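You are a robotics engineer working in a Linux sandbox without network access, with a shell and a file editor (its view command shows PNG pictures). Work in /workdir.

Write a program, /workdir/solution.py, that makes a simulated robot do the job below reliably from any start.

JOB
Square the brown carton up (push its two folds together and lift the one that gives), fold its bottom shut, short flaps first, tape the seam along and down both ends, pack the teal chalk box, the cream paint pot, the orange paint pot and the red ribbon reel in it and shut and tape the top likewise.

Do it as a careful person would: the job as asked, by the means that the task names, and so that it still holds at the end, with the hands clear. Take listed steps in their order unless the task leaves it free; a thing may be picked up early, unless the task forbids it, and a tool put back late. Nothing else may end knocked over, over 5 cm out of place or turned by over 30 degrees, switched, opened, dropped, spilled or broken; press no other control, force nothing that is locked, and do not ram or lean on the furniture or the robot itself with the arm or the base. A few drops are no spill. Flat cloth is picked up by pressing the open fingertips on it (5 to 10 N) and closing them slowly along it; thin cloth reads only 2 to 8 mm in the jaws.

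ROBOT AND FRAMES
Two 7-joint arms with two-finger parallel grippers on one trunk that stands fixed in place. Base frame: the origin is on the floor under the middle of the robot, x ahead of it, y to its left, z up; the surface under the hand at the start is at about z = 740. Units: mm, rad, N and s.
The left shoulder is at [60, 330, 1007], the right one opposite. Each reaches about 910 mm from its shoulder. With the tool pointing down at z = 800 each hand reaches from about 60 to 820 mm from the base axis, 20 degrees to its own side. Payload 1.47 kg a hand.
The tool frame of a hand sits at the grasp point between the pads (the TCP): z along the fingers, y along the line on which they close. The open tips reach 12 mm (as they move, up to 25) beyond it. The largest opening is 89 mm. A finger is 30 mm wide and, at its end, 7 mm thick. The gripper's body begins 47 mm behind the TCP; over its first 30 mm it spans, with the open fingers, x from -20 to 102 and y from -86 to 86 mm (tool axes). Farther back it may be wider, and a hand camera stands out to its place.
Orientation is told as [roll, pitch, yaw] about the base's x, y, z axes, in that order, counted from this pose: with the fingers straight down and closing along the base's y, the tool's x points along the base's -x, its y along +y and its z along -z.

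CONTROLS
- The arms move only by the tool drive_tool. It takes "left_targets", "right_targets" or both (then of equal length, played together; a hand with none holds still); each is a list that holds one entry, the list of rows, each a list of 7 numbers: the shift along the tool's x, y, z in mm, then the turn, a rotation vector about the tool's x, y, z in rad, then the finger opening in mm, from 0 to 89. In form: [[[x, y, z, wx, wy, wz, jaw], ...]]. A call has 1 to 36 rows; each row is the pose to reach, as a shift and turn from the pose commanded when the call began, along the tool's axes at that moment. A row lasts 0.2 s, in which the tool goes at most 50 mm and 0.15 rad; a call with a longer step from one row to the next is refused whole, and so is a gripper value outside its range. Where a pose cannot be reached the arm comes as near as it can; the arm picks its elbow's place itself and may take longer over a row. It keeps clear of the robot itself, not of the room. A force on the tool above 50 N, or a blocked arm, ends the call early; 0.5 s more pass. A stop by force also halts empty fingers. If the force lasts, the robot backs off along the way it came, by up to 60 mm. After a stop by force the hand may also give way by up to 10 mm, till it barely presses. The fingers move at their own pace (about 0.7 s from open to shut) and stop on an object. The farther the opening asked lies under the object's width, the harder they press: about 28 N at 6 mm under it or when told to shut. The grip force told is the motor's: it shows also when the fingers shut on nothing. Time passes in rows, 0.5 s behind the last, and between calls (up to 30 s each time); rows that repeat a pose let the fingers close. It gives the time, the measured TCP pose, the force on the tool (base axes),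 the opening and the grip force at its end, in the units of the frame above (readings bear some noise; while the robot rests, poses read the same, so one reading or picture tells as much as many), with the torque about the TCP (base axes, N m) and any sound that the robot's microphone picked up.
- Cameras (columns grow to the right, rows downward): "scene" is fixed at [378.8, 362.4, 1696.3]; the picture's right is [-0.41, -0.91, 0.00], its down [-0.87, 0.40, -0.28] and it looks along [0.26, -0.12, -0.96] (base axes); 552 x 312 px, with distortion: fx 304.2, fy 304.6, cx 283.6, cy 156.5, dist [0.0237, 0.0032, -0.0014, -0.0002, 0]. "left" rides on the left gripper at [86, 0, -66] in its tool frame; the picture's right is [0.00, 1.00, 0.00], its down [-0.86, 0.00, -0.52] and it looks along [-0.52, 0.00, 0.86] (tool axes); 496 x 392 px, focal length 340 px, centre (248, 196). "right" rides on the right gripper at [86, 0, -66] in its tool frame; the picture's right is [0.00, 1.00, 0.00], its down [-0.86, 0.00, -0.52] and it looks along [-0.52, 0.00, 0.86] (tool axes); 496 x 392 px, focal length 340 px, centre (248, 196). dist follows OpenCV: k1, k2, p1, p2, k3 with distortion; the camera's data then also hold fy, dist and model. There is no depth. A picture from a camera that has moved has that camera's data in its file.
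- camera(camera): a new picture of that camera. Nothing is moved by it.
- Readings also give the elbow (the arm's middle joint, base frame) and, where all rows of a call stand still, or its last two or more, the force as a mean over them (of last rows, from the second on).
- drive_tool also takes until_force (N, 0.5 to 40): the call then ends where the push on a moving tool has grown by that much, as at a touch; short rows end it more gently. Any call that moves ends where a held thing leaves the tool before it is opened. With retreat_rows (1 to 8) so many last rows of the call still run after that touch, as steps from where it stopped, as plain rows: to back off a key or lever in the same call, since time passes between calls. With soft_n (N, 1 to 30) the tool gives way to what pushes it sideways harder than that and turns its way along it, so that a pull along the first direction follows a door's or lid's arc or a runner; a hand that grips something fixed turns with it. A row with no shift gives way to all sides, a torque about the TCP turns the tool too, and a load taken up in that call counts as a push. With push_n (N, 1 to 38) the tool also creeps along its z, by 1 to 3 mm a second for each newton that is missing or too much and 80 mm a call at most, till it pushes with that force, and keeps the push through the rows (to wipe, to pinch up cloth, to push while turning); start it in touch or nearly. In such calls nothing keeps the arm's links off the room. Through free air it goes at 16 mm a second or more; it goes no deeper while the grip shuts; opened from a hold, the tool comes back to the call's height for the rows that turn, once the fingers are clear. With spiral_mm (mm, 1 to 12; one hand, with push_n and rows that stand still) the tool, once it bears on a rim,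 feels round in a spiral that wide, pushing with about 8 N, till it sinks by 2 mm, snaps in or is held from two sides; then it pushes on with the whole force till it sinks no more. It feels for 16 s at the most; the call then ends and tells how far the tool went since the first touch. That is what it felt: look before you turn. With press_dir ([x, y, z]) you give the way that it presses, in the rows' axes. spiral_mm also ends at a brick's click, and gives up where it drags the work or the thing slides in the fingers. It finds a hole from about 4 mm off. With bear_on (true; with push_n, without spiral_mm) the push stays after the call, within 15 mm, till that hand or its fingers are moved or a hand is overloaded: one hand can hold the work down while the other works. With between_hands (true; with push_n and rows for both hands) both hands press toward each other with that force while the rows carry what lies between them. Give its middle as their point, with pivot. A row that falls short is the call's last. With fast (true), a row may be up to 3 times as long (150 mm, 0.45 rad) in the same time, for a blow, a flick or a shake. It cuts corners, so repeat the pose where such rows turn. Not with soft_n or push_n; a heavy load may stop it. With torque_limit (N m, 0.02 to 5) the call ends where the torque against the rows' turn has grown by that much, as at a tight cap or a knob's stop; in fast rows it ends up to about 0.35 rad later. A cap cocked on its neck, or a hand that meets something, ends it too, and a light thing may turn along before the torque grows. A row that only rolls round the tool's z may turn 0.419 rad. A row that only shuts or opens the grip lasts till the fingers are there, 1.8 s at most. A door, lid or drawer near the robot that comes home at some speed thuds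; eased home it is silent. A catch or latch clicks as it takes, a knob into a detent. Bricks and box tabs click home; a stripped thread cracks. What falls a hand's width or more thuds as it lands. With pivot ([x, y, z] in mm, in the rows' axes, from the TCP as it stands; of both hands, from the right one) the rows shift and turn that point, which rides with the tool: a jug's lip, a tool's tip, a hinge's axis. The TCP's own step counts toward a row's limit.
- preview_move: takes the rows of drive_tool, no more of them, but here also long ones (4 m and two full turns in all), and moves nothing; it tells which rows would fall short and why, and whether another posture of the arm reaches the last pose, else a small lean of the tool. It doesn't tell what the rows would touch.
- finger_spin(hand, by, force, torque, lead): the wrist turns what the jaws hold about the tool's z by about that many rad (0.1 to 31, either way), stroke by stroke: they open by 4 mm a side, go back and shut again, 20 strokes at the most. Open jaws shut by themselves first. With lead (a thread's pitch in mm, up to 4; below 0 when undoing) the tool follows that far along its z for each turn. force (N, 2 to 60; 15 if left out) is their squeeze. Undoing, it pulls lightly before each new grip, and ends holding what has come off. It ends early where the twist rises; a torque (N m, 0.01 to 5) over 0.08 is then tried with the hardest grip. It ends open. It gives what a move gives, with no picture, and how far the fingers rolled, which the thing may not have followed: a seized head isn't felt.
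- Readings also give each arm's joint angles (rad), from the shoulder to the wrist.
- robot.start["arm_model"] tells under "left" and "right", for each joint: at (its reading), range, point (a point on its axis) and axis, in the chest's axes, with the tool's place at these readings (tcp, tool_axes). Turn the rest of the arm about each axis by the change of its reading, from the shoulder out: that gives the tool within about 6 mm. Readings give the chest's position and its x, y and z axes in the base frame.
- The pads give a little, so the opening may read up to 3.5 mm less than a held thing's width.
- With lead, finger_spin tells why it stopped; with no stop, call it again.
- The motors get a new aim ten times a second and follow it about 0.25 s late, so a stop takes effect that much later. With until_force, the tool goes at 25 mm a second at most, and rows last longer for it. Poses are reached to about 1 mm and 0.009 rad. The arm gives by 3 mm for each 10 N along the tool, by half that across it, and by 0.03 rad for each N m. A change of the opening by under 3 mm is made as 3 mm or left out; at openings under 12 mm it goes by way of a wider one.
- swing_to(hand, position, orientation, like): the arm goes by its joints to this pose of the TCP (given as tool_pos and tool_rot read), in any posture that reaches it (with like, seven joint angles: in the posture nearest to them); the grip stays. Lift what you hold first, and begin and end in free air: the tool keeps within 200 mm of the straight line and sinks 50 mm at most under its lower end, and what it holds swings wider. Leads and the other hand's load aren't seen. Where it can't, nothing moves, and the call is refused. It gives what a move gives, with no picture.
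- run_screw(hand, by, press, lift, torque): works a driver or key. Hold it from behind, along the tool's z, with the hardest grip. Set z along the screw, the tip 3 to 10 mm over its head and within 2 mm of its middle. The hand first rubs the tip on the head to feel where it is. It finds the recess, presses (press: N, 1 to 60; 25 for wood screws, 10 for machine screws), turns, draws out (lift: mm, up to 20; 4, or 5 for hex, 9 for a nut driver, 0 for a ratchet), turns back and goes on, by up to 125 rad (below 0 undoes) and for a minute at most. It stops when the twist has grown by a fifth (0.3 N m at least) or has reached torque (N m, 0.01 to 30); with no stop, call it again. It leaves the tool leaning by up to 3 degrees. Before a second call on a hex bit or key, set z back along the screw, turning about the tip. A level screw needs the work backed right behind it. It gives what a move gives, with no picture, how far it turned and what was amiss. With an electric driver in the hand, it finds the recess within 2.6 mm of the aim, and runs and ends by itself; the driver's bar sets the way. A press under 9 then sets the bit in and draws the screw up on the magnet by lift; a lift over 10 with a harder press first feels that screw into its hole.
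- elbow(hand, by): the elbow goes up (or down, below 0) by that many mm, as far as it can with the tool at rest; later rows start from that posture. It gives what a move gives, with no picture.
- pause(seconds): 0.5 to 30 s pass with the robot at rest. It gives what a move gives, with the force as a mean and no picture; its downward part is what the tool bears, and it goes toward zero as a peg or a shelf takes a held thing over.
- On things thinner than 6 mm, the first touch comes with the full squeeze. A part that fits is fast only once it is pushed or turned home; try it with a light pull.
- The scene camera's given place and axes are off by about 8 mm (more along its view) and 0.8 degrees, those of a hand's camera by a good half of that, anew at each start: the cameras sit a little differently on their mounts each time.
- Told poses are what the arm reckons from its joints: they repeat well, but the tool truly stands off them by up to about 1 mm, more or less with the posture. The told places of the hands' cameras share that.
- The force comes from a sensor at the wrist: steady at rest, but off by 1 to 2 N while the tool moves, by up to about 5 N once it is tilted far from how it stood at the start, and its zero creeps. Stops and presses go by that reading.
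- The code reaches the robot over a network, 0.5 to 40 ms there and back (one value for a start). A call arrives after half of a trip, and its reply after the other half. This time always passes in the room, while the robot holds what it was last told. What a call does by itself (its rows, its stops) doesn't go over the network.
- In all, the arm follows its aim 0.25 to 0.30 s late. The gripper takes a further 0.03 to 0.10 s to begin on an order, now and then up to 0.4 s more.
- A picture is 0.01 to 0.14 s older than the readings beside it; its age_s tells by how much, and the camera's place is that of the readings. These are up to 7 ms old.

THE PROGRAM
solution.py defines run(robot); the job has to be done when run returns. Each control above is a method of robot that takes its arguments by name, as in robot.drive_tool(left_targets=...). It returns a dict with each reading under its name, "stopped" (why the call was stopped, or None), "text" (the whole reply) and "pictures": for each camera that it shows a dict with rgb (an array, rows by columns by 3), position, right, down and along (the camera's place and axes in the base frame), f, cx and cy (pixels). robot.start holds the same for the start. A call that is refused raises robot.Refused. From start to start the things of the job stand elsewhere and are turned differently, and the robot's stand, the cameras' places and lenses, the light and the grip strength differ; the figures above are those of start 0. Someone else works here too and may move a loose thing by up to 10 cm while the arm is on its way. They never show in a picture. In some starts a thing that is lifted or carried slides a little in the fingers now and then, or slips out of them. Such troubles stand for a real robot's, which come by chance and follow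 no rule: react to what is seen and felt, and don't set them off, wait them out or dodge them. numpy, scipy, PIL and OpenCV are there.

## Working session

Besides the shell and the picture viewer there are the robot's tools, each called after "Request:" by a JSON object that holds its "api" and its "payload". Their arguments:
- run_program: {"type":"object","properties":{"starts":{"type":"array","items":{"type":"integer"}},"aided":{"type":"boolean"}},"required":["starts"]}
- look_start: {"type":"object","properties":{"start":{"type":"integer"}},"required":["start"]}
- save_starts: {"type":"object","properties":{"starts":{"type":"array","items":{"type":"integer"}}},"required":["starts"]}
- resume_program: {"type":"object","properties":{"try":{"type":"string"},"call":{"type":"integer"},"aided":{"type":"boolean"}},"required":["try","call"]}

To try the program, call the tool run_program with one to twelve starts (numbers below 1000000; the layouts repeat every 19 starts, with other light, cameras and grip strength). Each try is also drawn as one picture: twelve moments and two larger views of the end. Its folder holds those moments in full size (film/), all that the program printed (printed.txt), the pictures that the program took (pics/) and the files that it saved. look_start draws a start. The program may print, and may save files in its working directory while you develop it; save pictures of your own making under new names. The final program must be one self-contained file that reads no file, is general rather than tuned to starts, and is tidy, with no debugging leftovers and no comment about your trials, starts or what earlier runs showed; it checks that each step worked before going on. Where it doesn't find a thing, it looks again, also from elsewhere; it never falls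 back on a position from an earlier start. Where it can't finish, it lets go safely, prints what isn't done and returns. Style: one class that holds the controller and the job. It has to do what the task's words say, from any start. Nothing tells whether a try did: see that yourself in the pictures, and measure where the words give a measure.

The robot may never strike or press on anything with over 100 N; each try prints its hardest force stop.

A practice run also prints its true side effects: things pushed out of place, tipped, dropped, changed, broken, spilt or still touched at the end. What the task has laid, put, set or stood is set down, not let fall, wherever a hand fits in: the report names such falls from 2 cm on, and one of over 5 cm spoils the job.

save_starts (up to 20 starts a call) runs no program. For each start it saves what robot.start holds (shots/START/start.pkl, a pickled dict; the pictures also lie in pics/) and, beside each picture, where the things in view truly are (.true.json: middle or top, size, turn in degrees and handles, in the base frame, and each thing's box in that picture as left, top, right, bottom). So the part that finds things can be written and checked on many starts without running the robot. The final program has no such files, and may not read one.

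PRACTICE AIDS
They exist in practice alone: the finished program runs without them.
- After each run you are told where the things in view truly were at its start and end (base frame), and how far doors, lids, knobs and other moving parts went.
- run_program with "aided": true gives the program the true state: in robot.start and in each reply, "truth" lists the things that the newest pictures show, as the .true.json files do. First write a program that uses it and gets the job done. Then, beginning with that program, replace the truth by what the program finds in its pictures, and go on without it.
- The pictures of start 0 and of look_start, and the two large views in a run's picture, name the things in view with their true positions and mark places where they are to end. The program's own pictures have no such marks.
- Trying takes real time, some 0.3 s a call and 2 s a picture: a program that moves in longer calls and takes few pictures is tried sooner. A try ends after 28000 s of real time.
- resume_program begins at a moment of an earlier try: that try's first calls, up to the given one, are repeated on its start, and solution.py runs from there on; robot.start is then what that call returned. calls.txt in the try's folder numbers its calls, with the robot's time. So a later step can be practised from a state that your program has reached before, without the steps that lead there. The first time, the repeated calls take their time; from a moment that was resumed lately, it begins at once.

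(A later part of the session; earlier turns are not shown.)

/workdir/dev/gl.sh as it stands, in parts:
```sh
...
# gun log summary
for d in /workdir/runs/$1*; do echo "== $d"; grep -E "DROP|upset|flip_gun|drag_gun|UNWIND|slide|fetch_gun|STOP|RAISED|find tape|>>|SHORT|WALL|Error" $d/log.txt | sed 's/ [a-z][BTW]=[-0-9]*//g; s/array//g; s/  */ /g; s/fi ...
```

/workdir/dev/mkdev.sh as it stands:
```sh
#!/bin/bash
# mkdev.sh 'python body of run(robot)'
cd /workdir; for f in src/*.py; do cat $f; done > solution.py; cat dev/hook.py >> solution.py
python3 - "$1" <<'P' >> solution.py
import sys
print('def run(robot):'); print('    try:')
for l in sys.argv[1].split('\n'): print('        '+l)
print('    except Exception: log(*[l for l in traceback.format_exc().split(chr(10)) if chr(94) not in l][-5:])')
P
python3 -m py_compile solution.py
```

Request:
{"api": "run_program", "payload": {"starts": [20,33,36,27], "aided": true}}

```text
start 20: the program ran to its end; ended at 1021 s after 548 calls; force stops 0; side effects: none; picture: runs/084_start20/film.png
truly, at the start (base frame, mm): brown carton middle [499.0, 70.0, 742.0], turned -94.0 degrees; teal chalk box middle [579.0, 355.0, 752.0], turned 55.0 degrees; brown carton inside top [457.0, 73.0, 819.0], turned -94.0 degrees; cream paint pot middle [490.0, 285.0, 767.0], turned 79.0 degrees; orange paint pot middle [388.0, 333.0, 767.0], turned 154.0 degrees; red ribbon reel middle [592.0, 251.0, 755.0], turned 109.0 degrees; brown carton back wall middle [487.0, -80.0, 751.0], turned to 178.0 degrees (shut 90.0, open 0.0); brown carton back top flap middle [573.0, -86.0, 751.0], turned to 0.0 degrees (shut 90.0, open 0.0); brown carton front top flap middle [585.0, 63.0, 742.0], turned to -0.0 degrees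 (shut 90.0, open 0.0); brown carton left wall middle [502.0, 105.0, 748.0], turned to 2.0 degrees (shut 90.0, open 0.0); brown carton left top flap middle [584.0, 98.0, 748.0], turned to 0.0 degrees (shut 90.0, open 0.0); brown carton right wall middle [484.0, -115.0, 744.0], turned to 2.0 degrees (shut 90.0, open 0.0); brown carton back bottom flap middle [401.0, -73.0, 751.0], turned to 0.0 degrees (shut 90.0, open 0.0); brown carton right top flap middle [567.0, -121.0, 744.0], turned to -0.0 degrees (shut 90.0, open 0.0); brown carton front bottom flap middle [413.0, 76.0, 742.0], turned to -0.0 degrees (shut 90.0, open 0.0); brown carton left bottom flap middle [420.0, 111.0, 748.0], turned to 0.0 degrees (shut 90.0, open 0.0)
truly, at the end (base frame, mm): brown carton middle [431.0, 13.0, 864.0], turned -9.0 degrees; cream paint pot middle [490.0, 285.0, 767.0], turned 79.0 degrees; red ribbon reel middle [592.0, 251.0, 755.0], turned 109.0 degrees; brown carton back bottom flap middle [450.0, 141.0, 941.0], turned to 40.7 degrees (shut 90.0, open 0.0); brown carton left bottom flap middle [370.0, 101.0, 911.0], turned to 86.5 degrees (shut 90.0, open 0.0); brown carton back wall middle [454.0, 165.0, 864.0], turned to 90.0 degrees (shut 90.0, open 0.0); brown carton front bottom flap middle [435.0, 40.0, 939.0], turned to 45.6 degrees (shut 90.0, open 0.0); red tape gun middle [458.0, -303.0, 769.0], turned 15.0 degrees; brown carton right bottom flap middle [516.0, 78.0, 911.0], turned to 86.6 degrees (shut 90.0, open 0.0); brown carton left wall middle [332.0, 106.0, 864.0], turned to 90.0 degrees (shut 90.0, open 0.0); red rose pick middle [425.0, -507.0, 777.0], turned -27.0 degrees; orange pumpkin pick middle [500.0, -508.0, 782.0], turned -121.0 degrees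; brown carton back top flap middle [454.0, 165.0, 778.0], turned to 0.4 degrees (shut 90.0, open 0.0); yellow taper candle middle [572.0, -508.0, 807.0], turned -90.0 degrees; brown carton left top flap middle [332.0, 106.0, 782.0], turned to 0.0 degrees (shut 90.0, open 0.0); orange pumpkin pick middle [428.0, -580.0, 782.0], turned 20.0 degrees
truly, parts that move: brown carton back wall turns from 90 (shut) to 0 (open) degrees: 178 at the start, 45 to 178 on the way, 90 at the end; brown carton back top flap turns from 90 (shut) to 0 (open) degrees: 0 at the start, 0 to 1.8 on the way, 0.4 at the end; brown carton front top flap turns from 90 (shut) to 0 (open) degrees: -0 at the start, -0.3 to 1.2 on the way, 1.2 at the end; brown carton left wall turns from 90 (shut) to 0 (open) degrees: 2 at the start, 2 to 135 on the way, 90 at the end; brown carton left top flap turns from 90 (shut) to 0 (open) degrees: 0 at the start, 0 to 0 on the way, 0 at the end; brown carton right wall turns from 90 (shut) to 0 (open) degrees: 2 at the start, 2 to 135 on the way, 90 at the end; brown carton back bottom flap turns from 90 (shut) to 0 (open) degrees: 0 at the start, 0 to 81.8 on the way, 40.7 at the end; brown carton right top flap turns from 90 (shut) to 0 (open) degrees: -0 at the start, -0 to -0 on the way, -0 at the end

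start 33: the program ran to its end; ended at 1063 s after 565 calls; force stops 0; side effects: none; picture: runs/084_start33/film.png
truly, at the start (base frame, mm): brown carton middle [396.0, 70.0, 742.0], turned -58.0 degrees; teal chalk box middle [463.0, 308.0, 752.0], turned 37.0 degrees; brown carton inside top [361.0, 48.0, 818.0], turned -58.0 degrees; cream paint pot middle [396.0, 430.0, 767.0], turned 81.0 degrees; orange paint pot middle [563.0, 366.0, 767.0], turned 0.0 degrees; red ribbon reel middle [356.0, 346.0, 755.0], turned 35.0 degrees; brown carton left wall middle [378.0, 100.0, 748.0], turned to 2.0 degrees (shut 90.0, open 0.0); brown carton left bottom flap middle [308.0, 56.0, 748.0], turned to 0.0 degrees (shut 90.0, open 0.0); brown carton front bottom flap middle [323.0, 24.0, 742.0], turned to 0.0 degrees (shut 90.0, open 0.0); brown carton left top flap middle [447.0, 144.0, 748.0], turned to 0.0 degrees (shut 90.0, open 0.0); brown carton front top flap middle [469.0, 116.0, 742.0], turned to 0.0 degrees (shut 90.0, open 0.0); brown carton back wall middle [476.0, -56.0, 751.0], turned to 178.0 degrees (shut 90.0, open 0.0); brown carton back bottom flap middle [403.0, -102.0, 751.0], turned to 0.0 degrees (shut 90.0, open 0.0); brown carton back top flap middle [549.0, -10.0, 751.0], turned to 0.0 degrees (shut 90.0, open 0.0)
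truly, at the end (base frame, mm): brown carton middle [424.0, -1.0, 864.0], turned -13.0 degrees; brown carton inside top [441.0, 73.0, 906.0], turned -13.0 degrees; cream paint pot middle [396.0, 430.0, 767.0], turned 81.0 degrees; red ribbon reel middle [356.0, 346.0, 755.0], turned 35.0 degrees; brown carton back bottom flap middle [453.0, 124.0, 941.0], turned to 41.3 degrees (shut 90.0, open 0.0); brown carton left bottom flap middle [369.0, 91.0, 911.0], turned to 86.4 degrees (shut 90.0, open 0.0); brown carton back wall middle [458.0, 148.0, 864.0], turned to 89.9 degrees (shut 90.0, open 0.0); red tape gun middle [481.0, -295.0, 769.0], turned 31.0 degrees; brown carton front bottom flap middle [430.0, 25.0, 939.0], turned to 46.2 degrees (shut 90.0, open 0.0); brown carton left wall middle [332.0, 99.0, 864.0], turned to 90.1 degrees (shut 90.0, open 0.0); brown carton right bottom flap middle [513.0, 56.0, 910.0], turned to 86.8 degrees (shut 90.0, open 0.0); red rose pick middle [425.0, -507.0, 777.0], turned -27.0 degrees; orange pumpkin pick middle [500.0, -508.0, 782.0], turned -121.0 degrees; brown carton back top flap middle [458.0, 148.0, 778.0], turned to 0.3 degrees (shut 90.0, open 0.0); yellow taper candle middle [572.0, -508.0, 807.0], turned -90.0 degrees; brown carton left top flap middle [332.0, 99.0, 782.0], turned to 0.0 degrees (shut 90.0, open 0.0)
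truly, parts that move: brown carton left wall turns from 90 (shut) to 0 (open) degrees: 2 at the start, 2 to 135 on the way, 90.1 at the end; brown carton left bottom flap turns from 90 (shut) to 0 (open) degrees: 0 at the start, 0 to 91.7 on the way, 86.4 at the end; brown carton front bottom flap turns from 90 (shut) to 0 (open) degrees: 0 at the start, -0.1 to 85.3 on the way, 46.2 at the end; brown carton left top flap turns from 90 (shut) to 0 (open) degrees: 0 at the start, 0 to 0 on the way, 0 at the end; brown carton front top flap turns from 90 (shut) to 0 (open) degrees: 0 at the start, -0.7 to 1.5 on the way, 1.5 at the end; brown carton back wall turns from 90 (shut) to 0 (open) degrees: 178 at the start, 45 to 178 on the way, 89.9 at the end; brown carton back bottom flap turns from 90 (shut) to 0 (open) degrees: 0 at the start, 0 to 82.8 on the way, 41.3 at the end; brown carton back top flap turns from 90 (shut) to 0 (open) degrees: 0 at the start, 0 to 1.4 on the way, 0.3 at the end

start 36: the program ran to its end; ended at 1073 s after 570 calls; force stops 0; side effects: none; picture: runs/084_start36/film.png
truly, at the start (base frame, mm): brown carton middle [622.0, 97.0, 742.0], turned -91.0 degrees; teal chalk box middle [451.0, 262.0, 752.0], turned 90.0 degrees; brown carton inside top [580.0, 98.0, 819.0], turned -91.0 degrees; cream paint pot middle [804.0, 307.0, 767.0], turned -110.0 degrees; orange paint pot middle [450.0, 367.0, 767.0], turned 104.0 degrees; red ribbon reel middle [635.0, 312.0, 755.0], turned -96.0 degrees; brown carton back bottom flap middle [532.0, -51.0, 751.0], turned to 0.0 degrees (shut 90.0, open 0.0); brown carton back wall middle [618.0, -53.0, 751.0], turned to 178.0 degrees (shut 90.0, open 0.0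); brown carton left bottom flap middle [540.0, 134.0, 748.0], turned to 0.0 degrees (shut 90.0, open 0.0); brown carton front bottom flap middle [535.0, 99.0, 742.0], turned to -0.0 degrees (shut 90.0, open 0.0); brown carton left wall middle [623.0, 132.0, 748.0], turned to 2.0 degrees (shut 90.0, open 0.0); red tape gun middle [619.0, -274.0, 769.0], turned 17.0 degrees
truly, at the end (base frame, mm): brown carton middle [496.0, -30.0, 864.0], turned -12.0 degrees; teal chalk box middle [451.0, 262.0, 752.0], turned 90.0 degrees; brown carton inside top [513.0, 45.0, 906.0], turned -12.0 degrees; cream paint pot middle [804.0, 307.0, 767.0], turned -110.0 degrees; orange paint pot middle [450.0, 367.0, 767.0], turned 104.0 degrees; red ribbon reel middle [635.0, 312.0, 755.0], turned -96.0 degrees; brown carton back bottom flap middle [523.0, 95.0, 941.0], turned to 41.9 degrees (shut 90.0, open 0.0); brown carton left bottom flap middle [441.0, 61.0, 911.0], turned to 86.4 degrees (shut 90.0, open 0.0); red tape gun middle [619.0, -276.0, 769.0], turned 17.0 degrees; brown carton front bottom flap middle [502.0, -4.0, 939.0], turned to 45.0 degrees (shut 90.0, open 0.0); brown carton back wall middle [529.0, 120.0, 864.0], turned to 90.0 degrees (shut 90.0, open 0.0); brown carton left wall middle [403.0, 69.0, 864.0], turned to 90.0 degrees (shut 90.0, open 0.0); brown carton right bottom flap middle [585.0, 29.0, 911.0], turned to 86.5 degrees (shut 90.0, open 0.0); red rose pick middle [575.0, -507.0, 777.0], turned -27.0 degrees; brown carton right wall middle [622.0, 21.0, 864.0], turned to 90.0 degrees (shut 90.0, open 0.0); orange pumpkin pick middle [650.0, -508.0, 782.0], turned -121.0 degrees
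truly, parts that move: brown carton back bottom flap turns from 90 (shut) to 0 (open) degrees: 0 at the start, 0 to 83.9 on the way, 41.9 at the end; brown carton back wall turns from 90 (shut) to 0 (open) degrees: 178 at the start, 45.3 to 178 on the way, 90 at the end; brown carton left bottom flap turns from 90 (shut) to 0 (open) degrees: 0 at the start, 0 to 90.7 on the way, 86.4 at the end; brown carton front bottom flap turns from 90 (shut) to 0 (open) degrees: -0 at the start, -1.2 to 83.4 on the way, 45 at the end; brown carton left wall turns from 90 (shut) to 0 (open) degrees: 2 at the start, 2 to 134.7 on the way, 90 at the end; brown carton back top flap turns from 90 (shut) to 0 (open) degrees: 0 at the start, 0 to 1.5 on the way, -0 at the end; brown carton right bottom flap turns from 90 (shut) to 0 (open) degrees: -0 at the start, -0 to 92.4 on the way, 86.5 at the end; brown carton right top flap turns from 90 (shut) to 0 (open) degrees: -0 at the start, -0 to -0 on the way, -0 at the end

start 27: the program ran to its end; ended at 1064 s after 562 calls; force stops 0; side effects: none; picture: runs/084_start27/film.png
truly, at the start (base frame, mm): brown carton middle [588.0, 56.0, 742.0], turned -110.0 degrees; teal chalk box middle [679.0, 376.0, 752.0], turned 40.0 degrees; brown carton inside top [548.0, 71.0, 818.0], turned -110.0 degrees; cream paint pot middle [463.0, 251.0, 767.0], turned -128.0 degrees; orange paint pot middle [546.0, 353.0, 767.0], turned -134.0 degrees; red ribbon reel middle [670.0, 224.0, 755.0], turned -6.0 degrees; brown carton back bottom flap middle [454.0, -54.0, 751.0], turned to 0.0 degrees (shut 90.0, open 0.0); brown carton back wall middle [535.0, -84.0, 751.0], turned to 178.0 degrees (shut 90.0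, open 0.0); brown carton back top flap middle [616.0, -114.0, 751.0], turned to 0.0 degrees (shut 90.0, open 0.0); brown carton front bottom flap middle [507.0, 87.0, 742.0], turned to 0.0 degrees (shut 90.0, open 0.0); brown carton left bottom flap middle [523.0, 118.0, 748.0], turned to 0.0 degrees (shut 90.0, open 0.0); brown carton left wall middle [600.0, 89.0, 748.0], turned to 2.0 degrees (shut 90.0, open 0.0); brown carton front top flap middle [669.0, 26.0, 742.0], turned to 0.0 degrees (shut 90.0, open 0.0); brown carton left top flap middle [677.0, 60.0, 748.0], turned to 0.0 degrees (shut 90.0, open 0.0); red tape gun middle [700.0, -286.0, 769.0], turned 2.0 degrees
truly, at the end (base frame, mm): brown carton middle [494.0, -29.0, 864.0], turned -12.0 degrees; teal chalk box middle [679.0, 376.0, 752.0], turned 40.0 degrees; brown carton inside top [510.0, 46.0, 906.0], turned -12.0 degrees; cream paint pot middle [463.0, 251.0, 767.0], turned -128.0 degrees; orange paint pot middle [546.0, 353.0, 767.0], turned -134.0 degrees; red ribbon reel middle [670.0, 224.0, 755.0], turned -6.0 degrees; brown carton back bottom flap middle [516.0, 98.0, 941.0], turned to 40.2 degrees (shut 90.0, open 0.0); brown carton left bottom flap middle [436.0, 63.0, 909.0], turned to 88.2 degrees (shut 90.0, open 0.0); red tape gun middle [699.0, -288.0, 769.0], turned 2.0 degrees; brown carton back wall middle [521.0, 122.0, 864.0], turned to 88.1 degrees (shut 90.0, open 0.0); brown carton left wall middle [398.0, 70.0, 864.0], turned to 91.9 degrees (shut 90.0, open 0.0); brown carton front bottom flap middle [500.0, -2.0, 938.0], turned to 48.2 degrees (shut 90.0, open 0.0); yellow taper candle middle [722.0, -508.0, 807.0], turned -90.0 degrees; orange pumpkin pick middle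 [650.0, -508.0, 782.0], turned -121.0 degrees; red rose pick middle [575.0, -507.0, 777.0], turned -27.0 degrees; brown carton right bottom flap middle [580.0, 30.0, 909.0], turned to 88.5 degrees (shut 90.0, open 0.0)
truly, parts that move: brown carton back bottom flap turns from 90 (shut) to 0 (open) degrees: 0 at the start, 0 to 82.9 on the way, 40.2 at the end; brown carton back wall turns from 90 (shut) to 0 (open) degrees: 178 at the start, 45.1 to 178 on the way, 88.1 at the end; brown carton back top flap turns from 90 (shut) to 0 (open) degrees: 0 at the start, 0 to 1.9 on the way, 0.2 at the end; brown carton front bottom flap turns from 90 (shut) to 0 (open) degrees: 0 at the start, -0.1 to 84.2 on the way, 48.2 at the end; brown carton left bottom flap turns from 90 (shut) to 0 (open) degrees: 0 at the start, 0 to 89.5 on the way, 88.2 at the end; brown carton left wall turns from 90 (shut) to 0 (open) degrees: 2 at the start, 2 to 134.9 on the way, 91.9 at the end; brown carton front top flap turns from 90 (shut) to 0 (open) degrees: 0 at the start, -0.8 to 1.5 on the way, 1.5 at the end; brown carton left top flap turns from 90 (shut) to 0 (open) degrees: 0 at the start, 0 to 0 on the way, 0 at the end
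```

```bash
cd /workdir; for s in 20 33 36 27; do echo == $s; grep "survey" runs/084_start$s/log.txt | cut -c1-70; grep -v "find \|find_carton\|check_carton\|OK$\|survey\|place_for\|take_folds\|carry\|fold_flaps\|drag_gun\|^  [mf] " runs/084_start$s/log.txt | sed 's/C\[.*//' | cut -c1-120; done
```

```text
== 20
#27 survey [492.2  -5.  -94.4   2. ] 236.0 472.0 (686.0, 52.0, 6) tea[
  #6 SWING left [-3 -1  5 18  0 14 18] [ 1 -1  2 18  0 14 18] [-1 -1  3 18  0 14 18]
#222 flip_gun 0 (array([ 504, -338,  770]), 0.0, 179) 
REVERSED
#307 flip_gun 180 (array([ 505, -341,  775]), 0.0, 2) 
#346 fetch_gun 0 (array([ 460, -303,  769]), 15.0, 0) 
#423 flip_gun 0 (array([ 503, -336,  770]), 0.0, 179) 
REVERSED
#509 flip_gun 180 (array([ 505, -340,  774]), 0.0, 2) 
#548 fetch_gun 0 (array([ 458, -303,  769]), 15.0, 0) 
== 33
#25 survey [436.3   8.2 -58.    2. ] 236.0 474.0 (677.0, -36.0, -2) te
#232 flip_gun 0 (array([ 505, -333,  771]), 0.0, 178) 
REVERSED
#323 flip_gun 180 (array([ 511, -333,  775]), 0.0, 3) 
#362 fetch_gun 0 (array([ 480, -296,  769]), 31.0, 0) 
#439 flip_gun 0 (array([ 506, -329,  771]), 1.0, 178) 
REVERSED
#526 flip_gun 180 (array([ 504, -336,  774]), 0.0, 2) 
#565 fetch_gun 0 (array([ 481, -295,  769]), 31.0, 0) 
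== 36
#27 survey [620.6  20.8 -91.3   2. ] 387.0 474.0 (870.0, -6.0, -2) tea
  #8 SWING left [-2 -1  4 18  0 14 18] [ 2 -1  1 18  0 14 18] [ 0 -1  2 18  0 14 18]
  #9 SWING left [ 0 -1  2 18  0 14 18] [ 5 -1 -2 18  0 14 18] [ 3 -1  0 18  0 14 18]
#241 flip_gun 0 (array([ 599, -339,  775]), 0.0, 177) 
REVERSED
#327 flip_gun 180 (array([ 559, -341,  771]), 0.0, 1) 
#368 fetch_gun 0 (array([ 619, -277,  769]), 17.0, 0) 
#444 flip_gun 0 (array([ 556, -336,  770]), 0.0, 178) 
REVERSED
#530 flip_gun 180 (array([ 557, -338,  776]), 0.0, 3) 
#570 fetch_gun 0 (array([ 619, -276,  769]), 17.0, 0) 
== 27
#28 survey [ 561.3  -13.7 -110.4    2. ] 385.0 474.0 (823.0, 54.0, -4)
#224 flip_gun 0 (array([ 553, -335,  772]), 0.0, 177) 
REVERSED
#315 flip_gun 180 (array([ 562, -335,  777]), 0.0, 4) 
#354 fetch_gun 0 (array([ 699, -286,  769]), 2.0, 0) 
#431 flip_gun 0 (array([ 554, -336,  773]), 0.0, 177) 
REVERSED
#522 flip_gun 180 (array([ 563, -336,  776]), 0.0, 3) 
#562 fetch_gun 0 (array([ 699, -288,  769]), 2.0, 0) 
```

```bash
cd /workdir && cp -r src keep/src_v084
dev/mkdev.sh "j=Dev(robot); j.work()"; cat dev/an.py | head -40
```

```text
import sys,glob,re
runs=sorted(glob.glob('/workdir/runs/*')); last=sys.argv[1] if len(sys.argv)>1 else runs[-1].split('/')[-1][:3]
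for d in [r for r in runs if r.split('/')[-1].startswith(last)]:
    out=[]; tapes=[]; mx=0; lo=1
    try: L=open(d+'/log.txt').read().split('\n')
    except OSError: L=[]
    for l in L:
        l=re.sub(r' [a-z][BT]=(90|-?[12])\b','',l); l=re.sub(r' lW=(89|90|91)| t90|array','',l); l=re.sub(' +',' ',l).replace('find_carton','fc')
        w=l.split()
        if len(w)<2: continue
        if 'RAISED' in l or not l.startswith('#'):
            if ' snap ' in l and 'lay_tape' in l: continue
            out.append(l[:190]); continue
        k=w[1]
        if k=='check_carton': mx=max(mx,float(w[2])); continue
        if k=='is_taped': tapes.append(''.join(w[2:])); continue
        if k=='fc':
            sh=max(map(float,re.findall(r'\] \[([^\]]*)\]',l)[0].split(','))); lo=min(lo,sh)
            if 'lying' in l and 4<float(re.findall(r'\[([^\]]*)\]',l)[0].split()[3])<76: out.append(l[:70])
            elif sh<0.56: out.append(l[:150])
            continue
        if k=='measure_seat':
            if float(re.findall(r'-?[\d.]+',l.split('[')[1])[0])<-64: out.append(l[:90])
            continue
        if k=='put_in':
            if not l.count(', 0) '): out.append(l[:120])
            continue
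        if k=='survey':
            e=[abs(int(x)) for m in re.findall(r'[a-z]{3}\[([^\]]*)\]',l) for x in m.split()]
            out.append(l[:l.find(')')+1]+' err %d'%max(e or [0])); continue
        if k in('find','place_for_carton','lay_tape'): out.append(l[:90])
    print('==',d.split('/')[-1],*tapes,'belied<=%.2f share>=%.2f'%(mx,lo)); print('\n'.join(out[:int(sys.argv[2]) if len(sys.argv)>2 else 25]))
    p=open(d+'/printed.txt').read().strip()
    if p: print('PRINTED',p[-300:])
```

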